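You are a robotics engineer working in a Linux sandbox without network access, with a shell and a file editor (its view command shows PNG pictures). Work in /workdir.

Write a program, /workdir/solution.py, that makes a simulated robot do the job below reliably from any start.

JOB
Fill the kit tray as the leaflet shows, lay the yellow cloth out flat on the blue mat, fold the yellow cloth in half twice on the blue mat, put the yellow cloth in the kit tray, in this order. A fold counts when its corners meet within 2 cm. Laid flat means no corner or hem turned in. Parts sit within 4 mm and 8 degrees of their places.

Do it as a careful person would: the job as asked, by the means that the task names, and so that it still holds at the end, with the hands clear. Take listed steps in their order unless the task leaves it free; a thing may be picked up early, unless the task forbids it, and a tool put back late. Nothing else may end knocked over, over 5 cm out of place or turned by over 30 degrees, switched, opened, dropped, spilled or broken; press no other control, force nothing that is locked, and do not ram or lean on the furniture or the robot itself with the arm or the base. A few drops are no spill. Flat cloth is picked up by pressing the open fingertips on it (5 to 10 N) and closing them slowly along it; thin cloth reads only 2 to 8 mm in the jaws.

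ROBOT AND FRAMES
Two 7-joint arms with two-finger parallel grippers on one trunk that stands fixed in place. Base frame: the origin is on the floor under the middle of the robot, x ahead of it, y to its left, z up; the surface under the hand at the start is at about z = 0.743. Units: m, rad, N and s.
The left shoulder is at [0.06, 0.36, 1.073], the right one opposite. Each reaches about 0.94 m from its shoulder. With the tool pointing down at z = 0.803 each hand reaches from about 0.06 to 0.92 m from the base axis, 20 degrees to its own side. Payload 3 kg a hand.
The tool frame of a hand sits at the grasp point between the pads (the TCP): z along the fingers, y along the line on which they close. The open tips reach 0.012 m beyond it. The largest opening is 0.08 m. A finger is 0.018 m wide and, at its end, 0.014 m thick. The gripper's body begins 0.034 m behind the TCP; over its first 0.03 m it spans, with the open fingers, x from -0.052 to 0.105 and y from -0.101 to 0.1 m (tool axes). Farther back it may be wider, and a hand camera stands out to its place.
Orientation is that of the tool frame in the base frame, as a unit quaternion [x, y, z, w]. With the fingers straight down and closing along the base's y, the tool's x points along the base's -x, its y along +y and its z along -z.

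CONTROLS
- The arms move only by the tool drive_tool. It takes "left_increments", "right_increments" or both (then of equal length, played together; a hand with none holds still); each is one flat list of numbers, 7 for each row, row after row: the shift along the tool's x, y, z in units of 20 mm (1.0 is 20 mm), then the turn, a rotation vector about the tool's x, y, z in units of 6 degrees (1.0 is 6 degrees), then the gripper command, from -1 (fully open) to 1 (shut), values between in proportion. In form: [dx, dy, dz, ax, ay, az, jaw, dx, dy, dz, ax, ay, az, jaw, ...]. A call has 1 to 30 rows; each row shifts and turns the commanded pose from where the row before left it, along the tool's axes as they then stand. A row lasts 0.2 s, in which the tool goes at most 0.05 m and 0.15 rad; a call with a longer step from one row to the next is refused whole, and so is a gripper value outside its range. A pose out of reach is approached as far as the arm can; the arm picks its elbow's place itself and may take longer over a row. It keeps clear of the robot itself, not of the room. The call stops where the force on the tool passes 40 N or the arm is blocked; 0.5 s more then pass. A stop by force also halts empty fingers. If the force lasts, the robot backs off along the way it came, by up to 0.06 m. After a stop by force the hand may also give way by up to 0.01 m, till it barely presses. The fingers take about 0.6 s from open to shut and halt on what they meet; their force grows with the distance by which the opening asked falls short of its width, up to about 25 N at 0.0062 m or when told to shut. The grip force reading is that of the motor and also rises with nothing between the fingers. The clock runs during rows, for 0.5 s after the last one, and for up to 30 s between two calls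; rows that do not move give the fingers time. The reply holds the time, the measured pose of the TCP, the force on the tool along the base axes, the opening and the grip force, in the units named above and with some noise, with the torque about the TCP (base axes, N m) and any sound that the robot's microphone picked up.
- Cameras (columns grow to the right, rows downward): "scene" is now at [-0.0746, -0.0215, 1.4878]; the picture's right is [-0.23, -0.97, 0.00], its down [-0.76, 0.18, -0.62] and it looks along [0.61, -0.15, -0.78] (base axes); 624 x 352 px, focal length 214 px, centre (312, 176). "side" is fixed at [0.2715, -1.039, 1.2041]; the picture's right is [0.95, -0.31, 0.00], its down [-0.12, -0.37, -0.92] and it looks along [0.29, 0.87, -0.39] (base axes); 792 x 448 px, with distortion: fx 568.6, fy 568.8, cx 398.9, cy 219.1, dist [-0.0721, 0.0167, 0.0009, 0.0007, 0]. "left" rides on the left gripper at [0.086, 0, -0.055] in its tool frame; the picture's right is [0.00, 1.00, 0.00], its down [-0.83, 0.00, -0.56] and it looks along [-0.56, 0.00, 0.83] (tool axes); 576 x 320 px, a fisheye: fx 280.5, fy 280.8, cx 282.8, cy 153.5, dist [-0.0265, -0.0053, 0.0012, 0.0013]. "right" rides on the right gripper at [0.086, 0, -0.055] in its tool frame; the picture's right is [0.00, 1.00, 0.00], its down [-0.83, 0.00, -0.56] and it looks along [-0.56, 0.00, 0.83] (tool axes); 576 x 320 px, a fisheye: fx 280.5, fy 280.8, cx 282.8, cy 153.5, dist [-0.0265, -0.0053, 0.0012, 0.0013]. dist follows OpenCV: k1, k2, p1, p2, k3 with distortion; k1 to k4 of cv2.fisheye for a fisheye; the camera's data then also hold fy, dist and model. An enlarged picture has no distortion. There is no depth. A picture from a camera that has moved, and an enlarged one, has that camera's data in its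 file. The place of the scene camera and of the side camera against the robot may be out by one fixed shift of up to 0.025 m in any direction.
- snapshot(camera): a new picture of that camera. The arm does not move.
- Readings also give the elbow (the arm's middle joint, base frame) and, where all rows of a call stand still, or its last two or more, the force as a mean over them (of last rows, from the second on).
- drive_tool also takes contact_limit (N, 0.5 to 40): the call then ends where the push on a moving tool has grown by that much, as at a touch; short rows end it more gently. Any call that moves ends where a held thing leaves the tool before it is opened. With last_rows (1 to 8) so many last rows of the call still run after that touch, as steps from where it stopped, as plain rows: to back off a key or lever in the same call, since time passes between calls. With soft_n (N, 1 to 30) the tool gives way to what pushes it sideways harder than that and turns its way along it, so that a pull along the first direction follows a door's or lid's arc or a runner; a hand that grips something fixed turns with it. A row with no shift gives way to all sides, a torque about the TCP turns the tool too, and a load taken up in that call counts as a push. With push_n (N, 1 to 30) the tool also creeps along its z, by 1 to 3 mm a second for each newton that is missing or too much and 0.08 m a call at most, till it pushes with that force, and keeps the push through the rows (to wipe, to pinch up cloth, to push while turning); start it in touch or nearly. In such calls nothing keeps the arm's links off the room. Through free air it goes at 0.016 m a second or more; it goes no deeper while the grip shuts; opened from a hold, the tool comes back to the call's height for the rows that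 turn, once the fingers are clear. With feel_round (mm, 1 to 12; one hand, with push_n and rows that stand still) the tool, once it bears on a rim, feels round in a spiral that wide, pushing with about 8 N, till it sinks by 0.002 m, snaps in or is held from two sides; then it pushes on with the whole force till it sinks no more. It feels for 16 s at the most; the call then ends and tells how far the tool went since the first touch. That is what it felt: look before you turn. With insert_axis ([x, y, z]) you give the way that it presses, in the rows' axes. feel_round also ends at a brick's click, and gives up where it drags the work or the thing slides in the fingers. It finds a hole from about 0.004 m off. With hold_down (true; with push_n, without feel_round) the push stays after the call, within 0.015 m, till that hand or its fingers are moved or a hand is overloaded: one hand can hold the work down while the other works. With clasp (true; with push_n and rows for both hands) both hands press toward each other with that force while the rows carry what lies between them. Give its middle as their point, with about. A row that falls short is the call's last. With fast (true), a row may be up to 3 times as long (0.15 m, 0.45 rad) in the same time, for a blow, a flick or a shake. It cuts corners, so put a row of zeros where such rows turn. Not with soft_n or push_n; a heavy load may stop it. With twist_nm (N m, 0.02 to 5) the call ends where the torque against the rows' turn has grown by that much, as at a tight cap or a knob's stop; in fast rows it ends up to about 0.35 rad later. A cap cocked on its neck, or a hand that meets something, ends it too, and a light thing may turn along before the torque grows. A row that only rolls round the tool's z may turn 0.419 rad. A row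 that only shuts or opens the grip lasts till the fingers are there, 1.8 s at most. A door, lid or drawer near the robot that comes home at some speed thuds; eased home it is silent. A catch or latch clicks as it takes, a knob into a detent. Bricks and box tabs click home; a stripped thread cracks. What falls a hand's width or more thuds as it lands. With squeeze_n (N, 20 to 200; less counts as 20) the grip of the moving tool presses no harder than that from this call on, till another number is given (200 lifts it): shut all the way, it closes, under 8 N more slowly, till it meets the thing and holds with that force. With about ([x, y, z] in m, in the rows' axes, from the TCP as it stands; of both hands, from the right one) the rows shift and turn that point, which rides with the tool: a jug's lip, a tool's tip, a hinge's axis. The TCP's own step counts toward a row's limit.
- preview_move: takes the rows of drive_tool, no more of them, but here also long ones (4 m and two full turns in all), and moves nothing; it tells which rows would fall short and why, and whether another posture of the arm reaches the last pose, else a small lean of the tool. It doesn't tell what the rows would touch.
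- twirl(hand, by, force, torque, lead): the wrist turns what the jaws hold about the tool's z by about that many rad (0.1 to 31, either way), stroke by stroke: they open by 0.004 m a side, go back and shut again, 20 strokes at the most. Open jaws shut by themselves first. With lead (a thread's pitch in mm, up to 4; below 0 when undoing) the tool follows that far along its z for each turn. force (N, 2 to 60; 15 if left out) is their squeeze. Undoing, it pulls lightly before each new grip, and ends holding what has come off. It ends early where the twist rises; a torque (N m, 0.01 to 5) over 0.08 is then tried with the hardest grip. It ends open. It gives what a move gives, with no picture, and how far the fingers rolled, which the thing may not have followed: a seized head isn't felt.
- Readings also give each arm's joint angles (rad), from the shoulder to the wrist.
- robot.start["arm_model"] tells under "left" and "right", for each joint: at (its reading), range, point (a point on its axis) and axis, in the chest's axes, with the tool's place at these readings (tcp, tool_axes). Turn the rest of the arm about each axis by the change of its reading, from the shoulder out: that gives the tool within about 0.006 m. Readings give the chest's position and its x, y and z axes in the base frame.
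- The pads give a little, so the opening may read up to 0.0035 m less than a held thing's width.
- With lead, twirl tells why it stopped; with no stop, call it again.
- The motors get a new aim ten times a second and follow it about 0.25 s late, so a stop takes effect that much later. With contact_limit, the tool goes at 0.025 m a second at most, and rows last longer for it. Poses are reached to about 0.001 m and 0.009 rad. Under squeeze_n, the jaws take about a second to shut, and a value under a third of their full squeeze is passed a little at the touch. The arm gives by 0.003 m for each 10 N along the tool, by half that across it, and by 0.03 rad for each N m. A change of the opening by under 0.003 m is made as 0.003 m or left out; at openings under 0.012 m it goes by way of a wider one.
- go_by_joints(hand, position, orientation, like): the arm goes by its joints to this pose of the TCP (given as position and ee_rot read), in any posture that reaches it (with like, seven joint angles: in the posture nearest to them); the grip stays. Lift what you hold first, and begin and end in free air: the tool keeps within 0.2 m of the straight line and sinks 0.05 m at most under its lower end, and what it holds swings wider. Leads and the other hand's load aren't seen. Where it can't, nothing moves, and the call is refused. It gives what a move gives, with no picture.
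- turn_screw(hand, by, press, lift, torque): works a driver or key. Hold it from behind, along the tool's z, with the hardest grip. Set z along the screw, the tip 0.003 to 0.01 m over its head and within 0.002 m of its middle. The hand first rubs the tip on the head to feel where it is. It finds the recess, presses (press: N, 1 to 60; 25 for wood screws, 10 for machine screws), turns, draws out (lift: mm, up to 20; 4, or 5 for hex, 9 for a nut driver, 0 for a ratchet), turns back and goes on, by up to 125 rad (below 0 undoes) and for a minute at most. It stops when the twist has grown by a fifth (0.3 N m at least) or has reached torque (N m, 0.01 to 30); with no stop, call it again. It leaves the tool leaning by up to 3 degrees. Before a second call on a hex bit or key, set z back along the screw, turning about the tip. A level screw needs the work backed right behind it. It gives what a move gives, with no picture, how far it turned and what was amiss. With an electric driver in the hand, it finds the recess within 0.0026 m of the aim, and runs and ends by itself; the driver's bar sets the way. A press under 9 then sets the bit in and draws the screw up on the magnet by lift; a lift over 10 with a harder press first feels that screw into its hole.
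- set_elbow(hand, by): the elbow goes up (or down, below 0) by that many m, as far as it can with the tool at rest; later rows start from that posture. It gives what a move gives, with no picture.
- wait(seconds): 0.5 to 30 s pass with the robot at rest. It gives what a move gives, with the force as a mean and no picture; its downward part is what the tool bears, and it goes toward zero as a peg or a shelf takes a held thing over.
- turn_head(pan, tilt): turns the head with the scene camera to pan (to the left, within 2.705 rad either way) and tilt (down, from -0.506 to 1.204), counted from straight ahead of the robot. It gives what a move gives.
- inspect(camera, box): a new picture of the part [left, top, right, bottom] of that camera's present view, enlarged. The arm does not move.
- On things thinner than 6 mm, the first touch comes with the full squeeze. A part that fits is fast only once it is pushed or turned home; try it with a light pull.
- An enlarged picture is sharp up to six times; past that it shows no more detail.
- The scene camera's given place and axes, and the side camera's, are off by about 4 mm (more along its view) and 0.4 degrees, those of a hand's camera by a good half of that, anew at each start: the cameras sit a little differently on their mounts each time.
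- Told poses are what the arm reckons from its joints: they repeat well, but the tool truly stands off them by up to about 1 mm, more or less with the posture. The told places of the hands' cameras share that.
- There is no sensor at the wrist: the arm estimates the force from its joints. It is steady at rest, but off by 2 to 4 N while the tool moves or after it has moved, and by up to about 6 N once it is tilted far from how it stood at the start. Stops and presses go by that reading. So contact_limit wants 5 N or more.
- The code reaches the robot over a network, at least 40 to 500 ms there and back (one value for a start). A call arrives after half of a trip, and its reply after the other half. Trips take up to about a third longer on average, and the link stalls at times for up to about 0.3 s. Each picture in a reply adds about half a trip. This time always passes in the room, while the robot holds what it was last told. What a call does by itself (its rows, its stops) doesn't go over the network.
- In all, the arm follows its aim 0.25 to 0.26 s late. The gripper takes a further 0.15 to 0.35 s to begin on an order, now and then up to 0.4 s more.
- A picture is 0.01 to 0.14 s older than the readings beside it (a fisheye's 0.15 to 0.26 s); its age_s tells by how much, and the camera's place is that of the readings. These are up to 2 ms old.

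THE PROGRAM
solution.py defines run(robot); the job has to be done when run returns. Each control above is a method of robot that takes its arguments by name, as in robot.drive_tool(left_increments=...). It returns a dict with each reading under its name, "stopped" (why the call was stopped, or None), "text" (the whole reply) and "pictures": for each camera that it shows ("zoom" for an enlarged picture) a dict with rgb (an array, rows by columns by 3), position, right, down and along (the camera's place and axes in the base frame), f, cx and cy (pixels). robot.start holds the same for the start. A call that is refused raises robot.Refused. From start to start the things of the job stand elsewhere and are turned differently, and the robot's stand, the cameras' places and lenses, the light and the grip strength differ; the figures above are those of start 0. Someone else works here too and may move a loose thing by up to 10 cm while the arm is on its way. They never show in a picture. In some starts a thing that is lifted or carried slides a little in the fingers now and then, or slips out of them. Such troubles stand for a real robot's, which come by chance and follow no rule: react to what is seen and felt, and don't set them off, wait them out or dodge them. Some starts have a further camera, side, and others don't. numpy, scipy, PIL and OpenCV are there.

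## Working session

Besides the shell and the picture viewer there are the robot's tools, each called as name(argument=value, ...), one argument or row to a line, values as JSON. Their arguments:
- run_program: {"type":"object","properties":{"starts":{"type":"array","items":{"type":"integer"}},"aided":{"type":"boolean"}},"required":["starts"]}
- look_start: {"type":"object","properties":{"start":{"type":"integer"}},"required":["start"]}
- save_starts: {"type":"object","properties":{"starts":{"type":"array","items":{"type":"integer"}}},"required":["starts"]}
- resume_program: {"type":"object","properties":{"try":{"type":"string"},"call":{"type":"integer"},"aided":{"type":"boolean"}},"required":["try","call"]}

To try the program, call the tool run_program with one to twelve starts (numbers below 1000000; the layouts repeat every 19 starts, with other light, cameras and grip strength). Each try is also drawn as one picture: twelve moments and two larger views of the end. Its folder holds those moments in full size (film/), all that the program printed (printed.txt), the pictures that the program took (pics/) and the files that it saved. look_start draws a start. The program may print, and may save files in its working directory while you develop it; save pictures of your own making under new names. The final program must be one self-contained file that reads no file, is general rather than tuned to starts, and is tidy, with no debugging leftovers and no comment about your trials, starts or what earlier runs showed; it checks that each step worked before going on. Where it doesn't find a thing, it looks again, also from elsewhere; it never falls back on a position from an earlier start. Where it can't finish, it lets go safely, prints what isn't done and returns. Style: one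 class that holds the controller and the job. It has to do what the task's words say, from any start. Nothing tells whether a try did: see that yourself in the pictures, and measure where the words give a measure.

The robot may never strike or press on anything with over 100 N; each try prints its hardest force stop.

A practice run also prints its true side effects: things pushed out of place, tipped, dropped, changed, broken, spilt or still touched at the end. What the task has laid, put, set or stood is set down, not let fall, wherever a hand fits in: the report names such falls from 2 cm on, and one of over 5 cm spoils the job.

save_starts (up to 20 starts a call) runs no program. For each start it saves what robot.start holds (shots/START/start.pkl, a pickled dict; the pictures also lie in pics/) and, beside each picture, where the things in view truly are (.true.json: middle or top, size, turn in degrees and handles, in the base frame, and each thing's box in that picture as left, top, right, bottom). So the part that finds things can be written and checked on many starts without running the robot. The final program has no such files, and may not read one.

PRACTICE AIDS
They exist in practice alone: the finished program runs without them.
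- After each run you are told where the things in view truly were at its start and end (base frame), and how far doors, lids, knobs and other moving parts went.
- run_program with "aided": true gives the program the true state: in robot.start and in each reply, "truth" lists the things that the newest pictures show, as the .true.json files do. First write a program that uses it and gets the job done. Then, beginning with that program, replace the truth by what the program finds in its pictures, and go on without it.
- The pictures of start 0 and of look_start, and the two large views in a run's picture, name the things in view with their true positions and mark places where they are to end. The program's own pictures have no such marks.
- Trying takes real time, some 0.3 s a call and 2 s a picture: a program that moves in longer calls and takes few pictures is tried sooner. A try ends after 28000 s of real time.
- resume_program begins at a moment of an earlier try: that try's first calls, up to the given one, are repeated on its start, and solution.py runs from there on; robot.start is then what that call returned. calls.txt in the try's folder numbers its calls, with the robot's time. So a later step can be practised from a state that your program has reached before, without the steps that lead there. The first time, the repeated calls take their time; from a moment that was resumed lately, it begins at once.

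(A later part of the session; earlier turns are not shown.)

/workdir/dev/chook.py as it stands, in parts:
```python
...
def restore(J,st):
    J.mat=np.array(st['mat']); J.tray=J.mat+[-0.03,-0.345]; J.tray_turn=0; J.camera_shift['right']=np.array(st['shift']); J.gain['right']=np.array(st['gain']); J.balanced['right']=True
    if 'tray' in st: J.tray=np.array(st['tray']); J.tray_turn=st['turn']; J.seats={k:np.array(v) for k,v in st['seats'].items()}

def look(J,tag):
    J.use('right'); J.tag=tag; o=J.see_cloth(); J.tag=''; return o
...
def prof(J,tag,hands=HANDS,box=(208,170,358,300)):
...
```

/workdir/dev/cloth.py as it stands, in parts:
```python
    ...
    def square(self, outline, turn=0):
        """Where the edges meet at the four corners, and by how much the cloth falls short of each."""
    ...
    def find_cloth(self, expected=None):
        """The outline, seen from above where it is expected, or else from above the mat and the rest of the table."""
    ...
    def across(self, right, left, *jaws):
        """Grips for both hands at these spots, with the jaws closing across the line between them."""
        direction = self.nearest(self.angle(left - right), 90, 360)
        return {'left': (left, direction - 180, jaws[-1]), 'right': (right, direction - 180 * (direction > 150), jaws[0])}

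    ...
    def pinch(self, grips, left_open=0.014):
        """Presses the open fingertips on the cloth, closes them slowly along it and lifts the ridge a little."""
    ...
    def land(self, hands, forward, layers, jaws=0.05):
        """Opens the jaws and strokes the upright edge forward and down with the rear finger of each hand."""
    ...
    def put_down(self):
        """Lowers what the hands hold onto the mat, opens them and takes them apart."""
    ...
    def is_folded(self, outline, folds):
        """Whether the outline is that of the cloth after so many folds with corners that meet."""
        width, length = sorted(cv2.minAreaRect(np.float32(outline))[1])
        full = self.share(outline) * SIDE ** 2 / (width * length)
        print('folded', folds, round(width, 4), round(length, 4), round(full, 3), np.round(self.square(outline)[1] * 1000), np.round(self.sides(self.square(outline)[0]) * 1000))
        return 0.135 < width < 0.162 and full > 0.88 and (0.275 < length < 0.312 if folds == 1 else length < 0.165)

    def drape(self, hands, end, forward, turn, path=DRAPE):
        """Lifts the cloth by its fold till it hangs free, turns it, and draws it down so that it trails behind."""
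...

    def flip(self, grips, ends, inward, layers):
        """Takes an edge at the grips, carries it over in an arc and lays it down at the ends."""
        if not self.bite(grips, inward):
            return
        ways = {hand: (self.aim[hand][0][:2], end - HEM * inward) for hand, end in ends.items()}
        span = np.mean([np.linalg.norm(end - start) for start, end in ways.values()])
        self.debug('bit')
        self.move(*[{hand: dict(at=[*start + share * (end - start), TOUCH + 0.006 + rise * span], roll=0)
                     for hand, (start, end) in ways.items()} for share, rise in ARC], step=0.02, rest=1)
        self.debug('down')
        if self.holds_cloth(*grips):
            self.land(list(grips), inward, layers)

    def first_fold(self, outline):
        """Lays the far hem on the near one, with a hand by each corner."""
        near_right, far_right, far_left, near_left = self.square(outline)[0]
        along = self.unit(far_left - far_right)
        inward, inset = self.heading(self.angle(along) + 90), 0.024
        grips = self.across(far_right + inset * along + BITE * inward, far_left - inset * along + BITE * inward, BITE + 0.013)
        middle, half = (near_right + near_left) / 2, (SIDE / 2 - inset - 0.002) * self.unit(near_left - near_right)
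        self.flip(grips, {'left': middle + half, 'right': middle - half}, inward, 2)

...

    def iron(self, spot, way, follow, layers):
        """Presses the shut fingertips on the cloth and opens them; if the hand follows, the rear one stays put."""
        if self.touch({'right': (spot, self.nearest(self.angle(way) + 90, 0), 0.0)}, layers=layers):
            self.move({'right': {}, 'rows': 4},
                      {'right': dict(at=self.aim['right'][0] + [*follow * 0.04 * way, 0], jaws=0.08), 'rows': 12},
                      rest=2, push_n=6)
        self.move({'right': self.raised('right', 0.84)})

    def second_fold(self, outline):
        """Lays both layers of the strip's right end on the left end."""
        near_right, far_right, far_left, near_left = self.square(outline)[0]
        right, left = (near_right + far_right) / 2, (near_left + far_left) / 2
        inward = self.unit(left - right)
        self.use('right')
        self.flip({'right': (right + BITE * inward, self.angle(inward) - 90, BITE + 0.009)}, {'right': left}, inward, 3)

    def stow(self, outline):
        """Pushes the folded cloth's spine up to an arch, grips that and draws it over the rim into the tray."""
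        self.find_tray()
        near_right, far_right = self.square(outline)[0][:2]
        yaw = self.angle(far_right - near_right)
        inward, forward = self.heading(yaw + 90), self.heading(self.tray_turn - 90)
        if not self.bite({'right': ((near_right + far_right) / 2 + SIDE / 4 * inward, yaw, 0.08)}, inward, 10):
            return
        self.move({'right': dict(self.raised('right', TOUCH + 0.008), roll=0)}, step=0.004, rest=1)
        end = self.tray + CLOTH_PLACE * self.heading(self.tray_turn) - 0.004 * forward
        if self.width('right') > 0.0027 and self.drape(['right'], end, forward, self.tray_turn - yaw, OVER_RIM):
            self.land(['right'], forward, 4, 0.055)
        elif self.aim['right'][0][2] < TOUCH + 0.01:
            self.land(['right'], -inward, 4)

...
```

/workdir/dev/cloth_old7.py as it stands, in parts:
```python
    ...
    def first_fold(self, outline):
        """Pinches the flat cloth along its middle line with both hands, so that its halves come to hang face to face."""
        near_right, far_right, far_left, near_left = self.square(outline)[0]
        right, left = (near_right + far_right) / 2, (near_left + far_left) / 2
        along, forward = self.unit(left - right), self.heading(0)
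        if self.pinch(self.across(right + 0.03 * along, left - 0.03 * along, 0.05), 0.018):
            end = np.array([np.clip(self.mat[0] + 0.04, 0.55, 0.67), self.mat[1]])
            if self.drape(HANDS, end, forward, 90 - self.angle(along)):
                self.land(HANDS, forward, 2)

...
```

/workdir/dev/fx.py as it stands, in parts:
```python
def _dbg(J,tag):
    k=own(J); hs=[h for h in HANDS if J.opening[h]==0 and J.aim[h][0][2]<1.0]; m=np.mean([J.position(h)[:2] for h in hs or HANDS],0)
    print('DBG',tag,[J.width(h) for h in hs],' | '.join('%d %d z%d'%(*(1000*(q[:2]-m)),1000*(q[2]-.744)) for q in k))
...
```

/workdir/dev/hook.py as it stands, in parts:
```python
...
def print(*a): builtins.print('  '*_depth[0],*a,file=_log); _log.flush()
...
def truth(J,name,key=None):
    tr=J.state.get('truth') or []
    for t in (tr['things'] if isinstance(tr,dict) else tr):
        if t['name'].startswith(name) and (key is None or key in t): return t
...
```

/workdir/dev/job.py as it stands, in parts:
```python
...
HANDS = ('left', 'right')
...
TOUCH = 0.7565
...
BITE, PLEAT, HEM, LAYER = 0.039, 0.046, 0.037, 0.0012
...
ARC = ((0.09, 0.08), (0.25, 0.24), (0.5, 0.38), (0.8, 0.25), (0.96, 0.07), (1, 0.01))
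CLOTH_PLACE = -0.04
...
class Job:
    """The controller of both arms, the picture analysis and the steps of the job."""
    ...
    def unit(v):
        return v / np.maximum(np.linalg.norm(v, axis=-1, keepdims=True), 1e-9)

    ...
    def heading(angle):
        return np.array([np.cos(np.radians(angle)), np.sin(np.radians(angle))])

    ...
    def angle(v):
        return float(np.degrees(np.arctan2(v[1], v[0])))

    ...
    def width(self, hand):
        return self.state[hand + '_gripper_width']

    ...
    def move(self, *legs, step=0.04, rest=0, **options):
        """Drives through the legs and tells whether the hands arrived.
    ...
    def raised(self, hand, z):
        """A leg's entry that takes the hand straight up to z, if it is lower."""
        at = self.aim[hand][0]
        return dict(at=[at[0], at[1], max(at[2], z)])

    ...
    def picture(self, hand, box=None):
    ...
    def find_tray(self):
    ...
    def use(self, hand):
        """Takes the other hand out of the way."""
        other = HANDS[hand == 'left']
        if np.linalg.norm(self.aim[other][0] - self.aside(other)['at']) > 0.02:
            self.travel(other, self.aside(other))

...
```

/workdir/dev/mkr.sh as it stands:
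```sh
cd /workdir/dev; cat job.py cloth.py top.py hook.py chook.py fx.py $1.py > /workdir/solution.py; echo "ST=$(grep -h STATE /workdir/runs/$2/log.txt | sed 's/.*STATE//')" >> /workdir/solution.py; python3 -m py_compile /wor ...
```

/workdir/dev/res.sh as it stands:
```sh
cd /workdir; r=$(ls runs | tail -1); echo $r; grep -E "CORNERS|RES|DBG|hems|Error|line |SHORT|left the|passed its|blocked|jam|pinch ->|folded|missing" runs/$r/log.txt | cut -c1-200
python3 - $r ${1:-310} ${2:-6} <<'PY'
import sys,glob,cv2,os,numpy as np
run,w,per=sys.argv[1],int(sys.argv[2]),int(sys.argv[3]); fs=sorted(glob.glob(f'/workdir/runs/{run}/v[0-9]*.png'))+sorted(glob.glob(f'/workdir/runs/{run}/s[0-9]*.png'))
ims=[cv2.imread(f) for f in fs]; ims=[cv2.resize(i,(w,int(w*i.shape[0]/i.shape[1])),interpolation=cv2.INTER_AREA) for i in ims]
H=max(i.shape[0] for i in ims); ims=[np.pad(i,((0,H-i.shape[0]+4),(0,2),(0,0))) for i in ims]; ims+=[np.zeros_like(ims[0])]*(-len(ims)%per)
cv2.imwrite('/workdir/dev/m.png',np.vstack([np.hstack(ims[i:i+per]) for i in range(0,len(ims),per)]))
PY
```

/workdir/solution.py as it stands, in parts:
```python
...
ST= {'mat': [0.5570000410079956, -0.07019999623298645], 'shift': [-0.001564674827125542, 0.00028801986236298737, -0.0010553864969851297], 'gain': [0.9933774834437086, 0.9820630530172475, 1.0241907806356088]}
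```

```bash
cd /workdir; sh dev/res.sh 400 4
```

```text
106_start51
 RES flat 399 -234 z0 | 388 62 z8 | 677 72 z11 | 690 -217 z11
 pinch -> True [0.0022, 0.0022]
 DBG bit [0.0022, 0.0022] -241 -157 z0 | -249 137 z8 | -2 133 z23 | 15 -134 z15
 DBG down [0.0022, 0.0022] -26 -147 z0 | -37 144 z10 | -5 137 z28 | 16 -139 z20
 folded 1 0.1412 0.2982 0.907 [-1.  2. -0.  7.] [129. 296. 138. 288.]
 RES f1 T [19, 21] c 20
 CORNERS 1 2 -144 z0 | -3 146 z4 | -17 130 z0 | 17 -132 z22
 RES f1 top 0.766 c 20
 RES f1 -9 8 z0 | -4 3 z4 | -307 -22 z0 | -284 3 z22
 folded 1 0.1402 0.2981 0.921 [-1.  3. -1.  8.] [129. 294. 138. 292.]
 RES f1 T [19, 19] c 32
 CORNERS 1 3 -147 z0 | -4 148 z3 | -17 134 z0 | 18 -135 z22
 RES cr top 0.766 c 32
 jam [0.0083]
 pinch -> True [0.008]
 DBG bit [0.008] -40 -34 z1 | -70 249 z4 | -82 236 z0 | -73 -24 z1
 DBG down [0.0032] -45 -27 z12 | -58 38 z5 | -61 33 z0 | -65 1 z37
 folded 2 0.1373 0.1491 0.949 [ 3.  3. -1.  2.] [135. 145. 133. 144.]
 RES f2 T [11] c 48
 CORNERS 2 6 -1 z24 | 1 4 z5 | -2 0 z0 | -5 -3 z14
 RES f2 top 0.771 c 48
 RES f2 -1 330 z24 | 2 39 z5 | 12 49 z0 | -26 316 z14
 folded 2 0.139 0.1483 0.968 [ 3.  4. -1.  5.] [137. 145. 138. 146.]
 RES f2 T [12] c 58
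 CORNERS 2 2 -2 z23 | 3 5 z6 | 0 0 z0 | -4 -3 z14
 RES cr2 top 0.768 c 58
 ~ 63 {'push_n': 10} stopped in row 26 (right hand): the held thing left the tool; the commanded r[0.4499, 0.023, 0.7581] F[-1.8, -0.6, 1.4] w0.012
 pinch -> True [0.0047]
 DBG up [0.0045] -44 70 z64 | -75 40 z0 | -81 27 z3 | -87 43 z12
 DBG down [0.0045] -51 67 z24 | -64 81 z8 | -76 67 z2 | -77 70 z16
 folded 3 0.1461 0.147 0.892 [ 1. -7.  4. 11.] [116. 136. 149. 152.]
 RES f3 T [34] c 76
 CORNERS 3 5 -18 z37 | 8 15 z8 | -6 0 z1 | -8 2 z17
 RES tray top 0.789 c 76
 folded 3 0.148 0.154 0.888 [ 1. -2.  4. 17.] [112. 145. 158. 162.]
 RES f3 T [33] c 83
 CORNERS 3 -3 -14 z28 | 13 14 z6 | -7 -1 z1 | -3 1 z15
 RES ir top 0.778 c 83
```

View /workdir/dev/m.png

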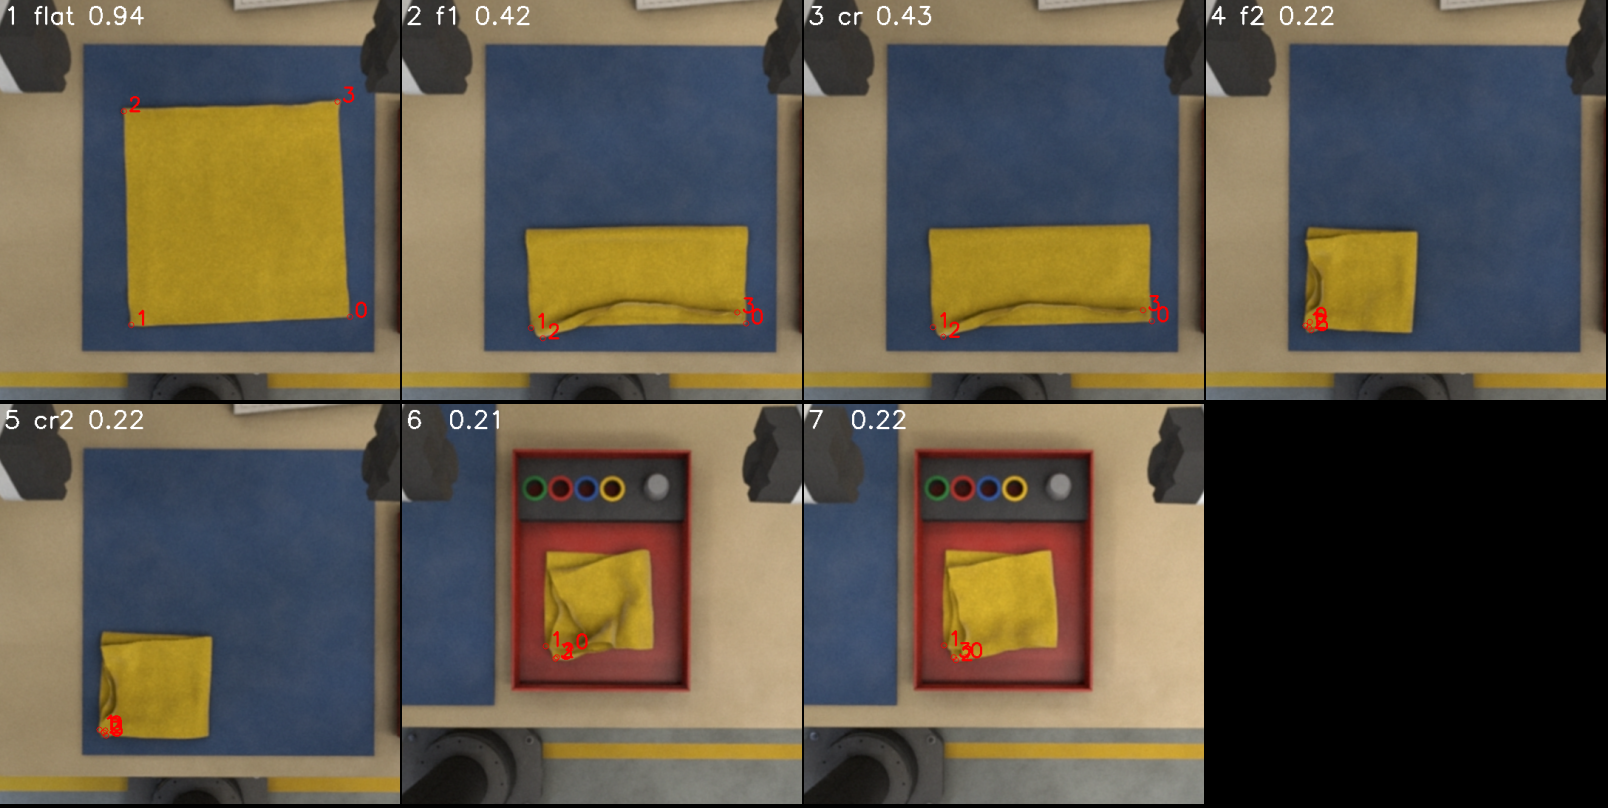

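```bash
cd /workdir/dev; cat > an2.py <<'E'
import pickle,glob,re,sys,numpy as np
exec(open('job.py').read()+open('cloth.py').read())
J=Job.__new__(Job)
for s in (56,59,64,51,52,54,55,57,58):
    L=open(f'../runs/104_start{s}/log.txt').read().split('\n')
    i=[n for n,l in enumerate(L) if 'RES flat' in l][0]; v=int([l for l in L[:i] if 'VIEW' in l][-1].split()[1])
    d=pickle.load(open(f'../runs/104_start{s}/o{v:02d}.pkl','rb')); o=d['outline']; k=np.array(d['truth']['own_corners'])
    P=J.square(o)[0]; idx=[int(np.argmin(np.linalg.norm(k[:,:2]-p,axis=1))) for p in P]; K=k[idx]
    up=[l for l in L[i:] if 'DBG up' in l][0].split(']')[1].split('|'); up=[up[j].strip() for j in idx]
    out=[]
    for n,f in((0,1),(3,2)):
        u=J.unit(K[f,:2]-K[n,:2]); m=(P[n]+P[f])/2
        out.append('near %.0f far %.0f (zn %d zf %d; sq err %.0f %.0f) up n[%s] f[%s]'%((m-K[n,:2])@u*1e3,(K[f,:2]-m)@u*1e3,(K[n,2]-.744)*1e3,(K[f,2]-.744)*1e3,(P[n]-K[n,:2])@u*1e3,(P[f]-K[f,:2])@u*1e3,up[n],up[f]))
    print(s,idx,'R',out[0],'\n               L',out[1])
    print('    ',[l.strip()[40:] for l in L[i:i+12] if l.strip().startswith('~')][:1])
E
python3 an2.py
```

```text
56 [3, 0, 1, 2] R near 146 far 146 (zn 0 zf 0; sq err 2 -2) up n[-14 -144 z34] f[3 -148 z34] 
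               L near 149 far 133 (zn 0 zf 15; sq err 1 15) up n[-17 145 z34] f[11 143 z41]
     ['.7563] F[1.8, -1.2, 9.4] w0.0174 r[0.5943, -0.1368, 0.7565] F[0.2, -1.6, 8.4] w0.0174']
59 [2, 1, 0, 3] R near 149 far 142 (zn 0 zf 0; sq err 4 3) up n[0 -143 z36] f[0 -147 z35] 
               L near 148 far 143 (zn 0 zf 9; sq err 1 4) up n[-25 138 z35] f[5 146 z35]
     ['.7565] F[1.3, -0.7, 8.4] w0.0179 r[0.5256, -0.1608, 0.7568] F[0.0, -0.6, 8.6] w0.0174']
64 [1, 2, 3, 0] R near 149 far 143 (zn 4 zf 10; sq err 2 4) up n[-14 -145 z33] f[6 -147 z34] 
               L near 149 far 146 (zn 4 zf 2; sq err 2 1) up n[-3 147 z32] f[4 142 z33]
     ['0.7565] F[0.4, 1.7, 8.9] w0.0178 r[0.5442, -0.2819, 0.7568] F[-3.7, -1.9, 10.8] w0.0166']
51 [0, 3, 2, 1] R near 143 far 148 (zn 0 zf 11; sq err 1 -6) up n[-16 -156 z51] f[5 -137 z19] 
               L near 145 far 144 (zn 8 zf 11; sq err -1 1) up n[-16 136 z36] f[9 152 z38]
     ['.7567] F[-0.1, -0.7, 9.2] w0.017 r[0.541, -0.1922, 0.7563] F[1.2, 0.7, 7.8] w0.0182']
52 [1, 0, 3, 2] R near 142 far 143 (zn 13 zf 9; sq err -5 4) up n[-28 -122 z45] f[9 -147 z35] 
               L near 151 far 144 (zn 12 zf 1; sq err 1 6) up n[-14 154 z54] f[1 143 z35]
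     ['0.7564] F[-2.2, -2.0, 8.7] w0.0173 r[0.4873, -0.2274, 0.7566] F[2.2, 0.2, 9.5] w0.018']
54 [0, 1, 2, 3] R near 147 far 144 (zn 0 zf 11; sq err -1 4) up n[6 -149 z34] f[19 -129 z35] 
               L near 149 far 144 (zn 0 zf 1; sq err 1 4) up n[-5 138 z34] f[5 164 z70]
     ['.7564] F[-0.8, -1.5, 8.5] w0.0174 r[0.5761, -0.1473, 0.7563] F[0.9, 0.2, 10.3] w0.0169']
55 [1, 2, 3, 0] R near 143 far 144 (zn 16 zf 0; sq err -3 1) up n[-27 -132 z42] f[3 -149 z31] 
               L near 149 far 142 (zn 8 zf 8; sq err 4 3) up n[-9 152 z34] f[14 140 z35]
     ['.7563] F[-1.5, 0.1, 9.6] w0.0165 r[0.4954, -0.2272, 0.7567] F[-0.2, -2.8, 9.9] w0.0166']
57 [1, 2, 3, 0] R near 147 far 147 (zn 7 zf 0; sq err 1 -1) up n[-14 -132 z34] f[0 -153 z52] 
               L near 147 far 137 (zn 0 zf 11; sq err 1 9) up n[2 158 z64] f[28 128 z41]
     ['0.7562] F[-1.1, -1.2, 8.8] w0.018 r[0.6248, -0.249, 0.7563] F[0.5, -1.6, 9.3] w0.0168']
58 [3, 2, 1, 0] R near 151 far 142 (zn 0 zf 0; sq err 5 5) up n[-19 -132 z36] f[-4 -159 z63] 
               L near 150 far 143 (zn 0 zf 0; sq err 4 2) up n[-21 158 z51] f[-3 130 z35]
     ['.7565] F[-1.4, 0.5, 7.9] w0.0175 r[0.636, -0.1806, 0.7566] F[0.4, 1.2, 8.9] w0.0181']
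```

```bash
cd /workdir/dev; cat > y.py <<'E'
def stage(J,tag,n,o=None):
    J.put_down(); o=look(J,tag) if n<3 else J.find_cloth(J.tray+[CLOTH_PLACE,0]); J.is_folded(o,n); print('RES',tag,'top',truth(J,'yellow cloth')['top_z'],'c',J.ncall); return o
def centre(J,o,inset=0.03,span=0.05,left_open=0.018,land=True,taut=0.0):
    nr,fr,fl,nl=J.square(o)[0]; right,left=(nr+fr)/2,(nl+fl)/2; along,forward=J.unit(left-right),J.heading(0)
    J.pinch(J.across(right+inset*along,left-inset*along,span),left_open); prof(J,'lift',box=(183,150,383,320))
    if taut: J.move({h:dict(at=J.aim[h][0]+[*s*taut/2*along,0]) for h,s in zip(HANDS,(1,-1))},step=0.003)
    end=np.array([np.clip(J.mat[0]+0.04,0.55,0.67),J.mat[1]])
    def dbg(tag):
        _dbg(J,tag); prof(J,tag,box=(183,150,383,320))
    J.debug=dbg
    if J.drape(HANDS,end,forward,90-J.angle(along)) and land: J.land(HANDS,forward,2)
    del J.debug
CLOSEUPS=False
E
cp y.py d4.py; cat >> d4.py <<'E'
def dev(J):
    restore(J,ST); o=look(J,'flat'); centre(J,o,0.03,land=False)
E
sh mkr.sh d4 104_start51
```

```text
(no output)
```

resume_program(
  try="104_start51",
  call=117,
  aided=true,
)

```text
start 51: the program ran to its end; ended at 316 s after 18 calls; force stops 0; side effects: sk cloth is still touched; picture: runs/107_start51/film.png
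truly, at the start (base frame, m): green service fuse middle [0.515, 0.286, 0.765], turned -145.0 degrees; red service fuse middle [0.492, 0.34, 0.765], turned 35.0 degrees; blue service fuse middle [0.385, 0.276, 0.765], turned 121.0 degrees; yellow service fuse middle [0.453, 0.168, 0.765], turned 53.0 degrees; purple tape roll middle [0.441, 0.429, 0.749], turned -129.0 degrees; yellow cloth middle [0.649, 0.293, 0.757], its own corners [[0.666, 0.39, 0.741], [0.646, 0.3, 0.741], [0.603, 0.157, 0.741], [0.578, 0.321, 0.742]], 26% lying open; blue mat top [0.56, -0.07, 0.743], turned -90.0 degrees; kit tray top [0.49, -0.415, 0.744], turned -90.0 degrees
truly, at the end (base frame, m): green service fuse middle [0.558, 0.608, 0.765], turned 135.0 degrees; red service fuse middle [0.502, 0.61, 0.765], turned -20.0 degrees; blue service fuse middle [0.439, 0.609, 0.765], turned 46.0 degrees; yellow service fuse middle [0.381, 0.609, 0.765], turned -16.0 degrees; purple tape roll middle [0.627, 0.608, 0.749], turned 131.0 degrees; yellow cloth middle [0.535, -0.071, 0.746], its own corners [[0.467, -0.221, 0.747], [0.466, 0.073, 0.755], [0.467, 0.076, 0.744], [0.469, -0.218, 0.744]], 48% lying open; blue mat top [0.56, -0.07, 0.743], turned -90.0 degrees; kit tray top [0.49, -0.415, 0.744], turned -90.0 degrees; kit tray middle [0.53, -0.415, 0.76], turned -90.0 degrees; service kit leaflet middle [0.933, -0.275, 0.873], turned -84.0 degrees
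```

```bash
cd /workdir; sh dev/res.sh 400 4; cp dev/m.png dev/m1.png; sed -i 's/centre(J,o,0.03,land=False)/centre(J,o,0.011); stage(J,"f1",1)/' dev/d4.py; sh dev/mkr.sh d4 104_start51
```

```text
107_start51
 pinch -> True [0.0018, 0.0018]
 DBG up [0.0018, 0.0018] -18 -148 z33 | -23 143 z37 | 5 146 z35 | 10 -145 z34
 DBG down [0.0018, 0.0018] -128 -151 z3 | -130 142 z11 | -129 145 z0 | -127 -148 z0
```

resume_program(
  try="104_start51",
  call=117,
  aided=true,
)

```text
start 51: the program ran to its end; ended at 337 s after 26 calls; force stops 0; side effects: none; picture: runs/108_start51/film.png
truly, at the start (base frame, m): green service fuse middle [0.515, 0.286, 0.765], turned -145.0 degrees; red service fuse middle [0.492, 0.34, 0.765], turned 35.0 degrees; blue service fuse middle [0.385, 0.276, 0.765], turned 121.0 degrees; yellow service fuse middle [0.453, 0.168, 0.765], turned 53.0 degrees; purple tape roll middle [0.441, 0.429, 0.749], turned -129.0 degrees; yellow cloth middle [0.649, 0.293, 0.757], its own corners [[0.666, 0.39, 0.741], [0.646, 0.3, 0.741], [0.603, 0.157, 0.741], [0.578, 0.321, 0.742]], 26% lying open; blue mat top [0.56, -0.07, 0.743], turned -90.0 degrees; kit tray top [0.49, -0.415, 0.744], turned -90.0 degrees
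truly, at the end (base frame, m): green service fuse middle [0.558, 0.608, 0.765], turned 135.0 degrees; red service fuse middle [0.502, 0.61, 0.765], turned -20.0 degrees; blue service fuse middle [0.439, 0.609, 0.765], turned 46.0 degrees; yellow service fuse middle [0.381, 0.609, 0.765], turned -16.0 degrees; purple tape roll middle [0.627, 0.608, 0.749], turned 131.0 degrees; yellow cloth middle [0.537, -0.071, 0.744], its own corners [[0.468, -0.221, 0.748], [0.471, 0.075, 0.755], [0.47, 0.077, 0.744], [0.469, -0.219, 0.744]], 50% lying open; blue mat top [0.56, -0.07, 0.743], turned -90.0 degrees; kit tray top [0.49, -0.415, 0.744], turned -90.0 degrees
```

```bash
cd /workdir; sh dev/res.sh 320 5; python3 -c "
import cv2,numpy as np
a,b=cv2.imread('dev/m1.png'),cv2.imread('dev/m.png'); w=max(a.shape[1],b.shape[1]); cv2.imwrite('dev/m.png',np.vstack([np.pad(i,((0,0),(0,w-i.shape[1]),(0,0))) for i in (a,b)]))"
```

```text
108_start51
 pinch -> True [0.002, 0.0022]
 DBG up [0.002, 0.0022] -21 -148 z35 | -24 144 z38 | 6 146 z36 | 12 -145 z34
 DBG down [0.002, 0.0022] -129 -151 z4 | -130 144 z11 | -130 147 z0 | -127 -150 z0
 folded 1 0.1475 0.2963 0.967 [0. 2. 1. 5.] [144. 289. 144. 296.]
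 RES f1 T [2, 2] c 26
 CORNERS 1 -1 -149 z4 | 1 147 z11 | 0 149 z0 | 0 -147 z0
 RES f1 top 0.755 c 26
```

View /workdir/dev/m.png

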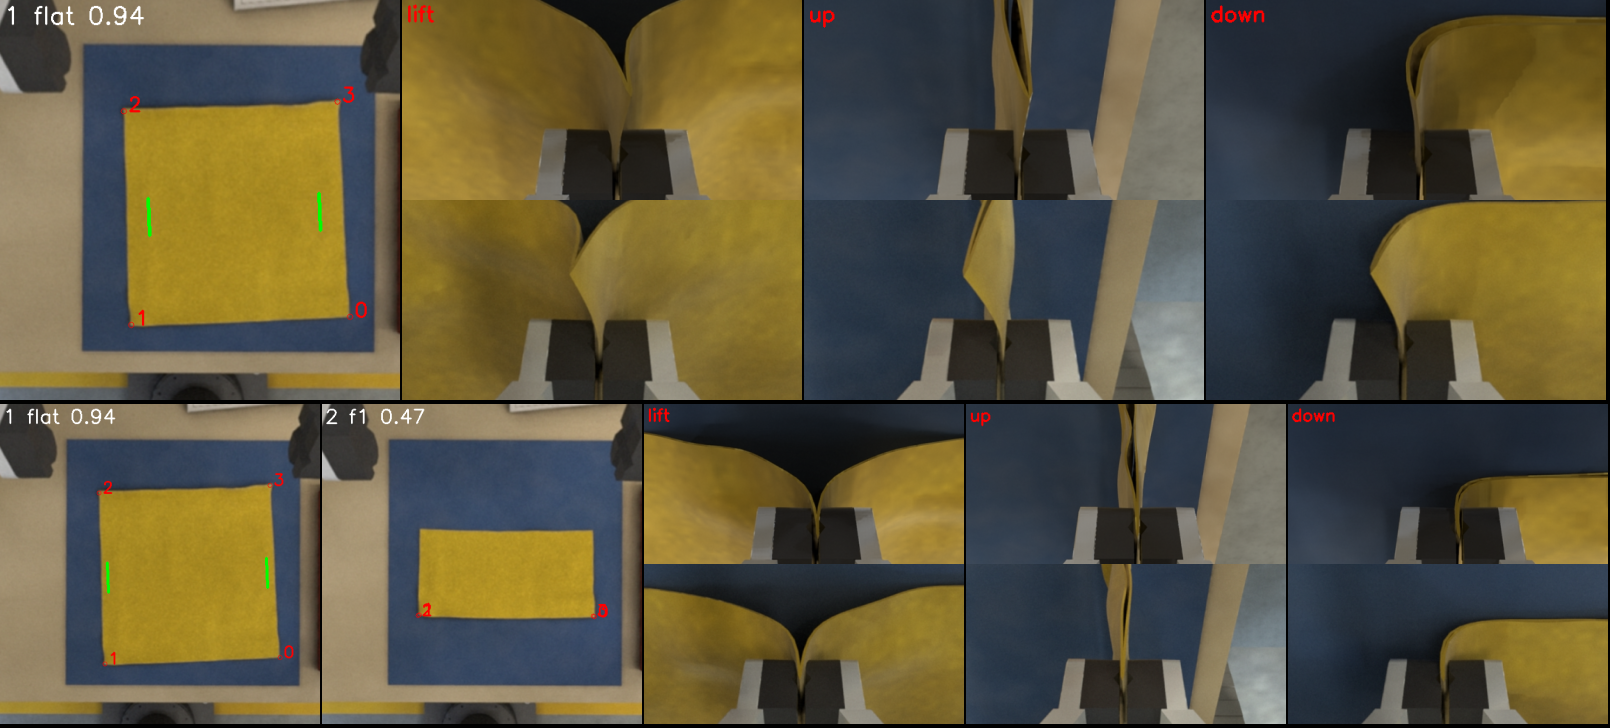

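```bash
cd /workdir/dev; python3 - <<'E'
s=open('cloth.py').read(); o=open('cloth_old7.py').read()
a=s.index('    def flip(self'); b=s.index('    def stow(self, outline):')
a2=o.index('    def first_fold(self'); b2=o.index('    def stow(self, outline):')
keep=s[s.index('    def iron(self'):s.index('    def second_fold(self')]
s=s[:a]+o[a2:b2].replace('0.03 * along','0.011 * along')+keep+s[b:]
open('cloth.py','w').write(s)
E
cat >> y.py <<'E'
def rp(J,tag,box=(203,150,363,310)): prof(J,f"{tag} {J.width('right')}",['right'],box)
_bi2=Job.bite
def bite(J,grips,*a):
    r=_bi2(J,grips,*a); rp(J,'bit'); _dbg(J,'bit'); return r
Job.bite=bite
def stow2(J,o,path=((0.19,0.06),(0.04,0.06),(0,0.012))):
    J.find_tray(); nr,fr=J.square(o)[0][:2]; yaw=J.angle(fr-nr); inward,forward=J.heading(yaw+90),J.heading(J.tray_turn-90)
    if not J.bite({'right':((nr+fr)/2+BITE*inward,yaw,BITE+0.011)},inward,8): return
    J.move({'right':dict(J.raised('right',TOUCH+0.008),roll=0)},step=0.004,rest=1); rp(J,'lift')
    end=J.tray+CLOTH_PLACE*J.heading(J.tray_turn)+0.025*forward
    J.drape(['right'],end,forward,J.tray_turn-yaw,path); rp(J,'down')
    J.move({'right':dict(jaws=0.03)},rest=2); rp(J,'open'); J.move({'right':J.raised('right',0.82)},step=0.02)
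E
cp y.py d4.py; cat >> d4.py <<'E'
def dev(J):
    restore(J,ST); o=look(J,'f1'); J.second_fold(o); o=stage(J,'f2',2)
    stow2(J,o); o=stage(J,'tray',3)
E
sh mkr.sh d4 104_start51; tail -3 ../runs/108_start51/calls.txt
```

```text
141 336.2 s go_by_joints
142 337.0 s drive_tool
143 337.1 s inspect
```

resume_program(
  try="108_start51",
  call=143,
  aided=true,
)

```text
start 51: the program ran to its end; ended at 403 s after 41 calls; force stops 0; side effects: none; picture: runs/109_start51/film.png
truly, at the start (base frame, m): green service fuse middle [0.515, 0.286, 0.765], turned -145.0 degrees; red service fuse middle [0.492, 0.34, 0.765], turned 35.0 degrees; blue service fuse middle [0.385, 0.276, 0.765], turned 121.0 degrees; yellow service fuse middle [0.453, 0.168, 0.765], turned 53.0 degrees; purple tape roll middle [0.441, 0.429, 0.749], turned -129.0 degrees; yellow cloth middle [0.649, 0.293, 0.757], its own corners [[0.666, 0.39, 0.741], [0.646, 0.3, 0.741], [0.603, 0.157, 0.741], [0.578, 0.321, 0.742]], 26% lying open; blue mat top [0.56, -0.07, 0.743], turned -90.0 degrees; kit tray top [0.49, -0.415, 0.744], turned -90.0 degrees
truly, at the end (base frame, m): green service fuse middle [0.558, 0.608, 0.765], turned 135.0 degrees; red service fuse middle [0.502, 0.61, 0.765], turned -20.0 degrees; blue service fuse middle [0.439, 0.609, 0.765], turned 46.0 degrees; yellow service fuse middle [0.381, 0.609, 0.765], turned -16.0 degrees; purple tape roll middle [0.627, 0.608, 0.749], turned 131.0 degrees; yellow cloth middle [0.49, -0.387, 0.748], its own corners [[0.43, -0.306, 0.75], [0.423, -0.312, 0.754], [0.423, -0.306, 0.745], [0.487, -0.402, 0.747]], 27% lying open; blue mat top [0.56, -0.07, 0.743], turned -90.0 degrees; kit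 tray top [0.49, -0.415, 0.744], turned -90.0 degrees; kit tray middle [0.53, -0.415, 0.76], turned -90.0 degrees
```

```bash
cd /workdir; sh dev/res.sh 400 4
```

```text
109_start51
 pinch -> True [0.0047]
 DBG bit [0.0047] -53 -23 z36 | -68 247 z11 | -69 251 z0 | -39 -26 z0
 DBG down [0.0027] -55 30 z33 | -65 35 z11 | -66 39 z0 | -6 -42 z2
 folded 2 0.1525 0.1556 0.919 [7. 1. 6. 8.] [152. 148. 146. 154.]
 RES f2 T [100] c 17
 CORNERS 2 -10 26 z5 | -17 13 z8 | -17 17 z0 | 45 -56 z2
 RES f2 top 0.771 c 17
 ~ 22 {'push_n': 8} stopped in row 17 (right hand): the held thing left the tool; the commanded r[0.5409, -0.0349, 0.7576] F[-0.9, -0.4, -0.2] w0.0127
 pinch -> True [0.0022]
 DBG bit [0.0022] -51 135 z5 | -59 122 z8 | -59 126 z0 | 0 37 z2
 DBG up [0.0022] -52 107 z5 | -60 97 z9 | -59 101 z0 | 0 22 z28
 DBG down [0.0022] -58 133 z6 | -65 127 z10 | -65 133 z1 | 0 36 z3
 folded 3 0.1516 0.1629 0.918 [2. 1. 1. 6.] [141. 146. 149. 164.]
 RES f3 T [115] c 41
 CORNERS 3 -10 25 z6 | -17 19 z10 | -17 25 z1 | 46 -70 z3
 RES tray top 0.775 c 41
```

View /workdir/dev/m.png

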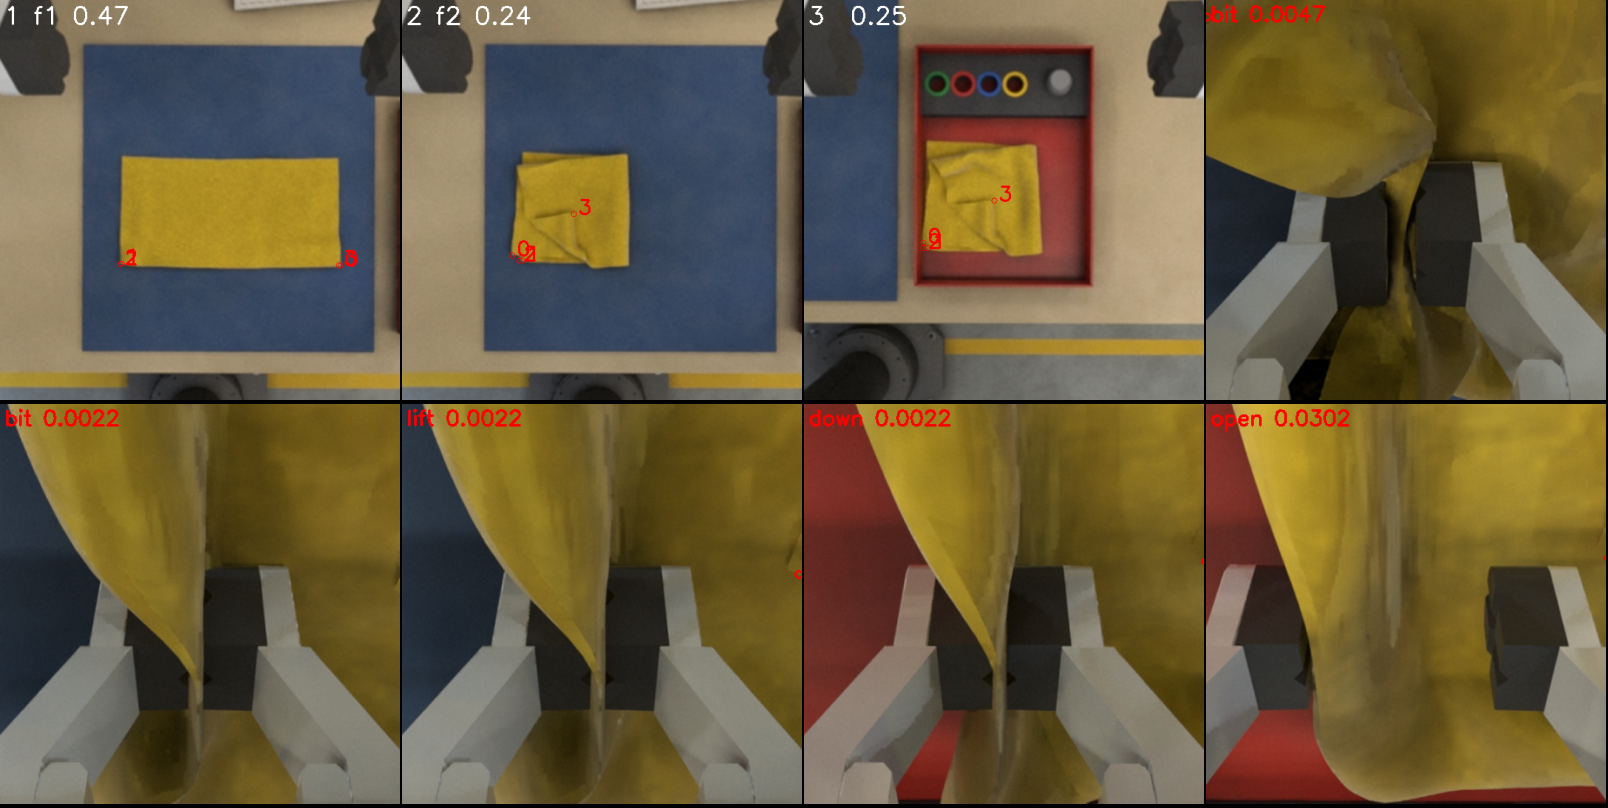

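```bash
cd /workdir/dev; sed -n '/    def drape/,/    def in_tray/p' cloth_old6.py; sed -n '/    def secure/,/    def land/p' cloth_old6.py; cd ..; for r in 08 09 10; do for d in runs/$r*; do x=$(grep -hE "RES f[123]" $d/log.txt 2>/dev/null | grep -E "\[" | sed -E 's/ *RES //; s/ c [0-9]+//' | tr '\n' ';' | cut -c1-150); [ -n "$x" ] && echo "$d $x"; done; done
```

```text
    def drape(self, hands, end, forward, turn, path=DRAPE):
        """Lifts the cloth by its fold till it hangs free, turns it, and draws it down so that it trails behind."""
        start = {hand: (self.aim[hand][0][:2], self.aim[hand][1][0]) for hand in hands}
        middle = np.mean([spot for spot, _ in start.values()], axis=0)

        def leg(place, rise, share=1.0):
            return {hand: dict(at=[*place + np.linalg.norm(spot - middle) * self.heading(
                self.angle(spot - middle) + share * turn), TOUCH + rise], yaw=yaw + share * turn, roll=0)
                for hand, (spot, yaw) in start.items()}

        first, top = end - path[0][0] * forward, path[0][1]
        self.move(*[leg(middle + share * (first - middle), top, share) for share in np.linspace(0, 1, 4)], step=0.03, rest=2)
        self.debug('up')
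        if self.holds_cloth(*hands):
            self.move(*[leg(end - back * forward, rise) for back, rise in path[1:]])
            self.debug('down')
        return self.holds_cloth(*hands)

    def first_fold(self, outline):
        """Pinches the flat cloth along its middle line with both hands, so that its halves come to hang face to face."""
        near_right, far_right, far_left, near_left = self.square(outline)[0]
        right, left = (near_right + far_right) / 2, (near_left + far_left) / 2
        along, forward = self.unit(left - right), self.heading(STRIP_TURN + 90)
        if self.pinch(self.across(right + 0.03 * along, left - 0.03 * along, PLEAT)):
            end = np.array([np.clip(self.mat[0], 0.49, 0.62), self.mat[1]]) + 0.05 * forward
            if self.drape(HANDS, end, forward, STRIP_TURN + 180 - self.angle(along)):
                self.land(HANDS, forward, 2)

    def second_fold(self, outline):
        """Does the same across the strip. The closed side is lifted first, so that the lower layer rises too."""
        near_right, far_right, far_left, near_left = self.square(outline, STRIP_TURN)[0]
        right, left = (near_right + far_right) / 2, (near_left + far_left) / 2
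        along = self.heading(self.angle(far_right + far_left - near_right - near_left) + 90)
        left = (right + left) / 2 + (np.linalg.norm(left - right) / 2 - 0.016) * along
        right = left - 0.112 * along
        if not self.touch(self.across(right, left, 0.035, 0.042)):
            return
        self.move({'right': self.raised('right', TOUCH + 0.014)})
        self.gather(['left'], 10)
        self.move({'left': self.raised('left', TOUCH + 0.025)}, step=0.015)
        self.move({'right': dict(at=[*right, TOUCH + 0.0025])}, step=0.004)
        self.gather(['right'])
        end = np.array([np.clip(self.mat[0] + 0.03, 0.53, 0.62), max(self.mat[1], -0.14)])
        if self.secure(HANDS, 0.006) and self.drape(HANDS, end, self.heading(STRIP_TURN), STRIP_TURN + 90 - self.angle(along)):
            self.move({hand: dict(at=[*self.aim[hand][0][:2], TOUCH + 0.004]) for hand in HANDS})
            self.release(*HANDS, jaws=0.02)

    def stow(self, outline):
        """Pushes the folded cloth's spine up to an arch, grips that and draws it over the rim into the tray."""
        self.find_tray()
        near_right, far_right, far_left, near_left = self.square(outline, STRIP_TURN)[0]
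        ahead = self.angle(far_left - far_right) - 90
        inward, forward = -self.heading(ahead), self.heading(self.tray_turn - 90)
        if not self.bite({'right': ((far_right + far_left) / 2 + SIDE / 4 * inward, ahead + 90, 0.08)}, inward, 14, -2):
            return
        self.move({'right': dict(self.raised('right', TOUCH + 0.008), roll=0)}, step=0.004, rest=1)
        end = self.tray + CLOTH_PLACE * self.heading(self.tray_turn) - 0.002 * forward
        if self.width('right') > 0.0027 and self.drape(['right'], end, forward, self.tray_turn - 90 - ahead, OVER_RIM):
            self.land(['right'], forward, 4)
        elif self.aim['right'][0][2] < TOUCH + 0.01:
            self.land(['right'], -inward, 4)

    def in_tray(self, outline):
    def secure(self, hands, thickest):
        """Eases and shuts jaws again that have jammed on the cloth, and tells whether all the hands hold it."""
        for _ in range(2):
            jammed = [hand for hand in hands if self.width(hand) > thickest]
            if jammed:
                print('jam', [self.width(hand) for hand in hands])
                self.move({hand: self.raised(hand, TOUCH + 0.002) for hand in jammed})
                self.move({hand: dict(jaws=self.width(hand) + 0.004) for hand in jammed})
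                self.move({hand: dict(jaws=0.0) for hand in jammed})
        return self.holds_cloth(*hands)

    def gather(self, hands, force=9):
        """Presses the open fingertips on the cloth and closes them slowly along it."""
        self.move({**{hand: {} for hand in hands}, 'rows': 5},
                  {**{hand: dict(jaws=0.0) for hand in hands}, 'rows': 5}, rest=5, push_n=force)

    def pinch(self, grips):
        """Pinches up a ridge of cloth with each hand and lifts it a little."""
        if not self.touch(grips):
            return False
        self.gather(grips)
        self.secure(grips, 0.006)
        self.move({hand: self.raised(hand, TOUCH + 0.03) for hand in grips}, step=0.015)
        return self.holds_cloth(*grips)

    def bite(self, grips, inward, force=8, tilt=1.2):
        """Holds the cloth down with one finger at each spot and pushes its edge up against that one with the other."""
        def leg(rows, behind, opening):
            return {**{hand: dict(at=[*spot - behind * jaws * inward, self.aim[hand][0][2]], jaws=opening * jaws)
                       for hand, (spot, _, jaws) in grips.items()}, 'rows': rows}

        if not self.touch({hand: (spot - inward * jaws / 2, yaw, jaws) for hand, (spot, yaw, jaws) in grips.items()},
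                          tilt * inward):
            return False
        n = round(grips['right'][2] / 0.009)
        self.move(leg(5, 0.5, 1), leg(2, 0.5, 1 - 2 / n), leg(n - 2, 0.05 + 0.9 / n, 0), leg(2, 0.05, 0),
                  rest=5, push_n=force)
        return True

    def land(self, hands, forward, layers, jaws=0.05):
runs/089_start32 f2 T [19];f3 T [34];
runs/093_start32 f2 [2, 2, 4, 8, 11, 12];f3 [13, 80, 82, 94, 162, 173] False;
runs/094_start32 f3 [4, 17, 20, 23, 40, 43] True;
runs/095_start32 f3 [1, 2, 3, 3, 3, 5] True;
runs/096_start39 f1 T [7, 12];f2 F [138];f1 F [9, 90];
runs/096_start40 f1 T [12, 32];f1 T [13, 14];f2 F [104];f1 F [41, 49];
runs/096_start41 f1 T [1, 3];f2 T [17];f3 F [10];
runs/096_start43 f1 T [12, 21];f2 F [101];f1 F [33, 39];
runs/096_start45 f1 T [3, 7];f2 F [80];f1 F [7, 28];
runs/096_start46 f1 T [4, 20];f2 F [67];f1 F [12, 23];f2 F [209];f1 F [53, 112];
runs/096_start48 f1 T [13, 13];f1 T [17, 25];f2 F [172];f1 F [38, 54];
runs/096_start49 f1 T [12, 18];f2 F [172];f1 F [40, 47];
runs/097_start32 f2 [18, 33, 102, 117, 132, 149];
runs/098_start32 f2 [1, 19, 19, 25, 35, 36];
runs/099_start32 f2 [8, 20, 23, 25, 45, 48];
runs/100_start32 f2 [8, 17, 22, 24, 38, 41];
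runs/101_start32 f2 [3, 10, 12, 23, 31, 34];
runs/103_start32 f2 [3, 8, 10, 15, 17, 18];
runs/104_start51 f1 T [17, 35];
runs/104_start52 f1 T [15, 20];
runs/104_start54 f1 T [12, 20];
runs/104_start55 f1 T [9, 31];
runs/104_start56 f1 T [2, 5];
runs/104_start57 f1 F [20, 22];
runs/104_start58 f1 F [21, 43];
runs/104_start59 f1 T [5, 7];
runs/104_start64 f1 T [4, 6];
runs/105_start51 f1 T [8, 20];f2 T [16];f3 T [30];
runs/106_start51 f1 T [19, 21];f1 T [19, 19];f2 T [11];f2 T [12];f3 T [34];f3 T [33];
runs/108_start51 f1 T [2, 2];
runs/109_start51 f2 T [100];f3 T [115];
```

```bash
cd /workdir/dev; cat >> y.py <<'E'
_cl=Job.clench
def clench(J,hands,*a):
    if PICS: rp(J,'pre')
    return _cl(J,hands,*a)
Job.clench=clench; PICS=True
def cflip(J,o,inset=0.014,bite=BITE,hem=HEM,arc=ARC):
    nr,fr,fl,nl=J.square(o)[0]; right=nr+inset*J.unit(fr-nr); left=nl+inset*J.unit(fl-nl); d=J.unit(left-right); J.use('right')
    if not J.bite({'right':(right+bite*d,J.angle(d)-90,bite+0.009)},d): return
    start,end=J.aim['right'][0][:2],left-hem*d; span=np.linalg.norm(end-start)
    legs=[{'right':dict(at=[*start+s*(end-start),TOUCH+0.006+r*span],roll=0)} for s,r in arc]
    J.move(*legs[:3],step=0.02,rest=1); raw(J,'top'); _dbg(J,'top'); J.move(*legs[3:],step=0.02,rest=1); raw(J,'down'); rp(J,'down'); _dbg(J,'down')
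    J.land(['right'],d,3)
def raw(J,tag):
    pic=J.picture('right',(118,0,448,320)); im=np.ascontiguousarray(np.uint8(np.clip(pic['rgb'],0,255))[...,::-1]); im=cv2.resize(im,(400,400),interpolation=cv2.INTER_AREA)
    cv2.putText(im,f"{tag} {J.width('right')}",(5,24),0,0.8,(0,0,255),2); J.ns+=1; cv2.imwrite(f's{J.ns:02d}.png',im)
E
cp y.py d4.py; cat >> d4.py <<'E'
def dev(J):
    restore(J,ST); o=look(J,'f1'); cflip(J,o); o=stage(J,'f2',2)
E
sh mkr.sh d4 104_start51
```

```text
(no output)
```

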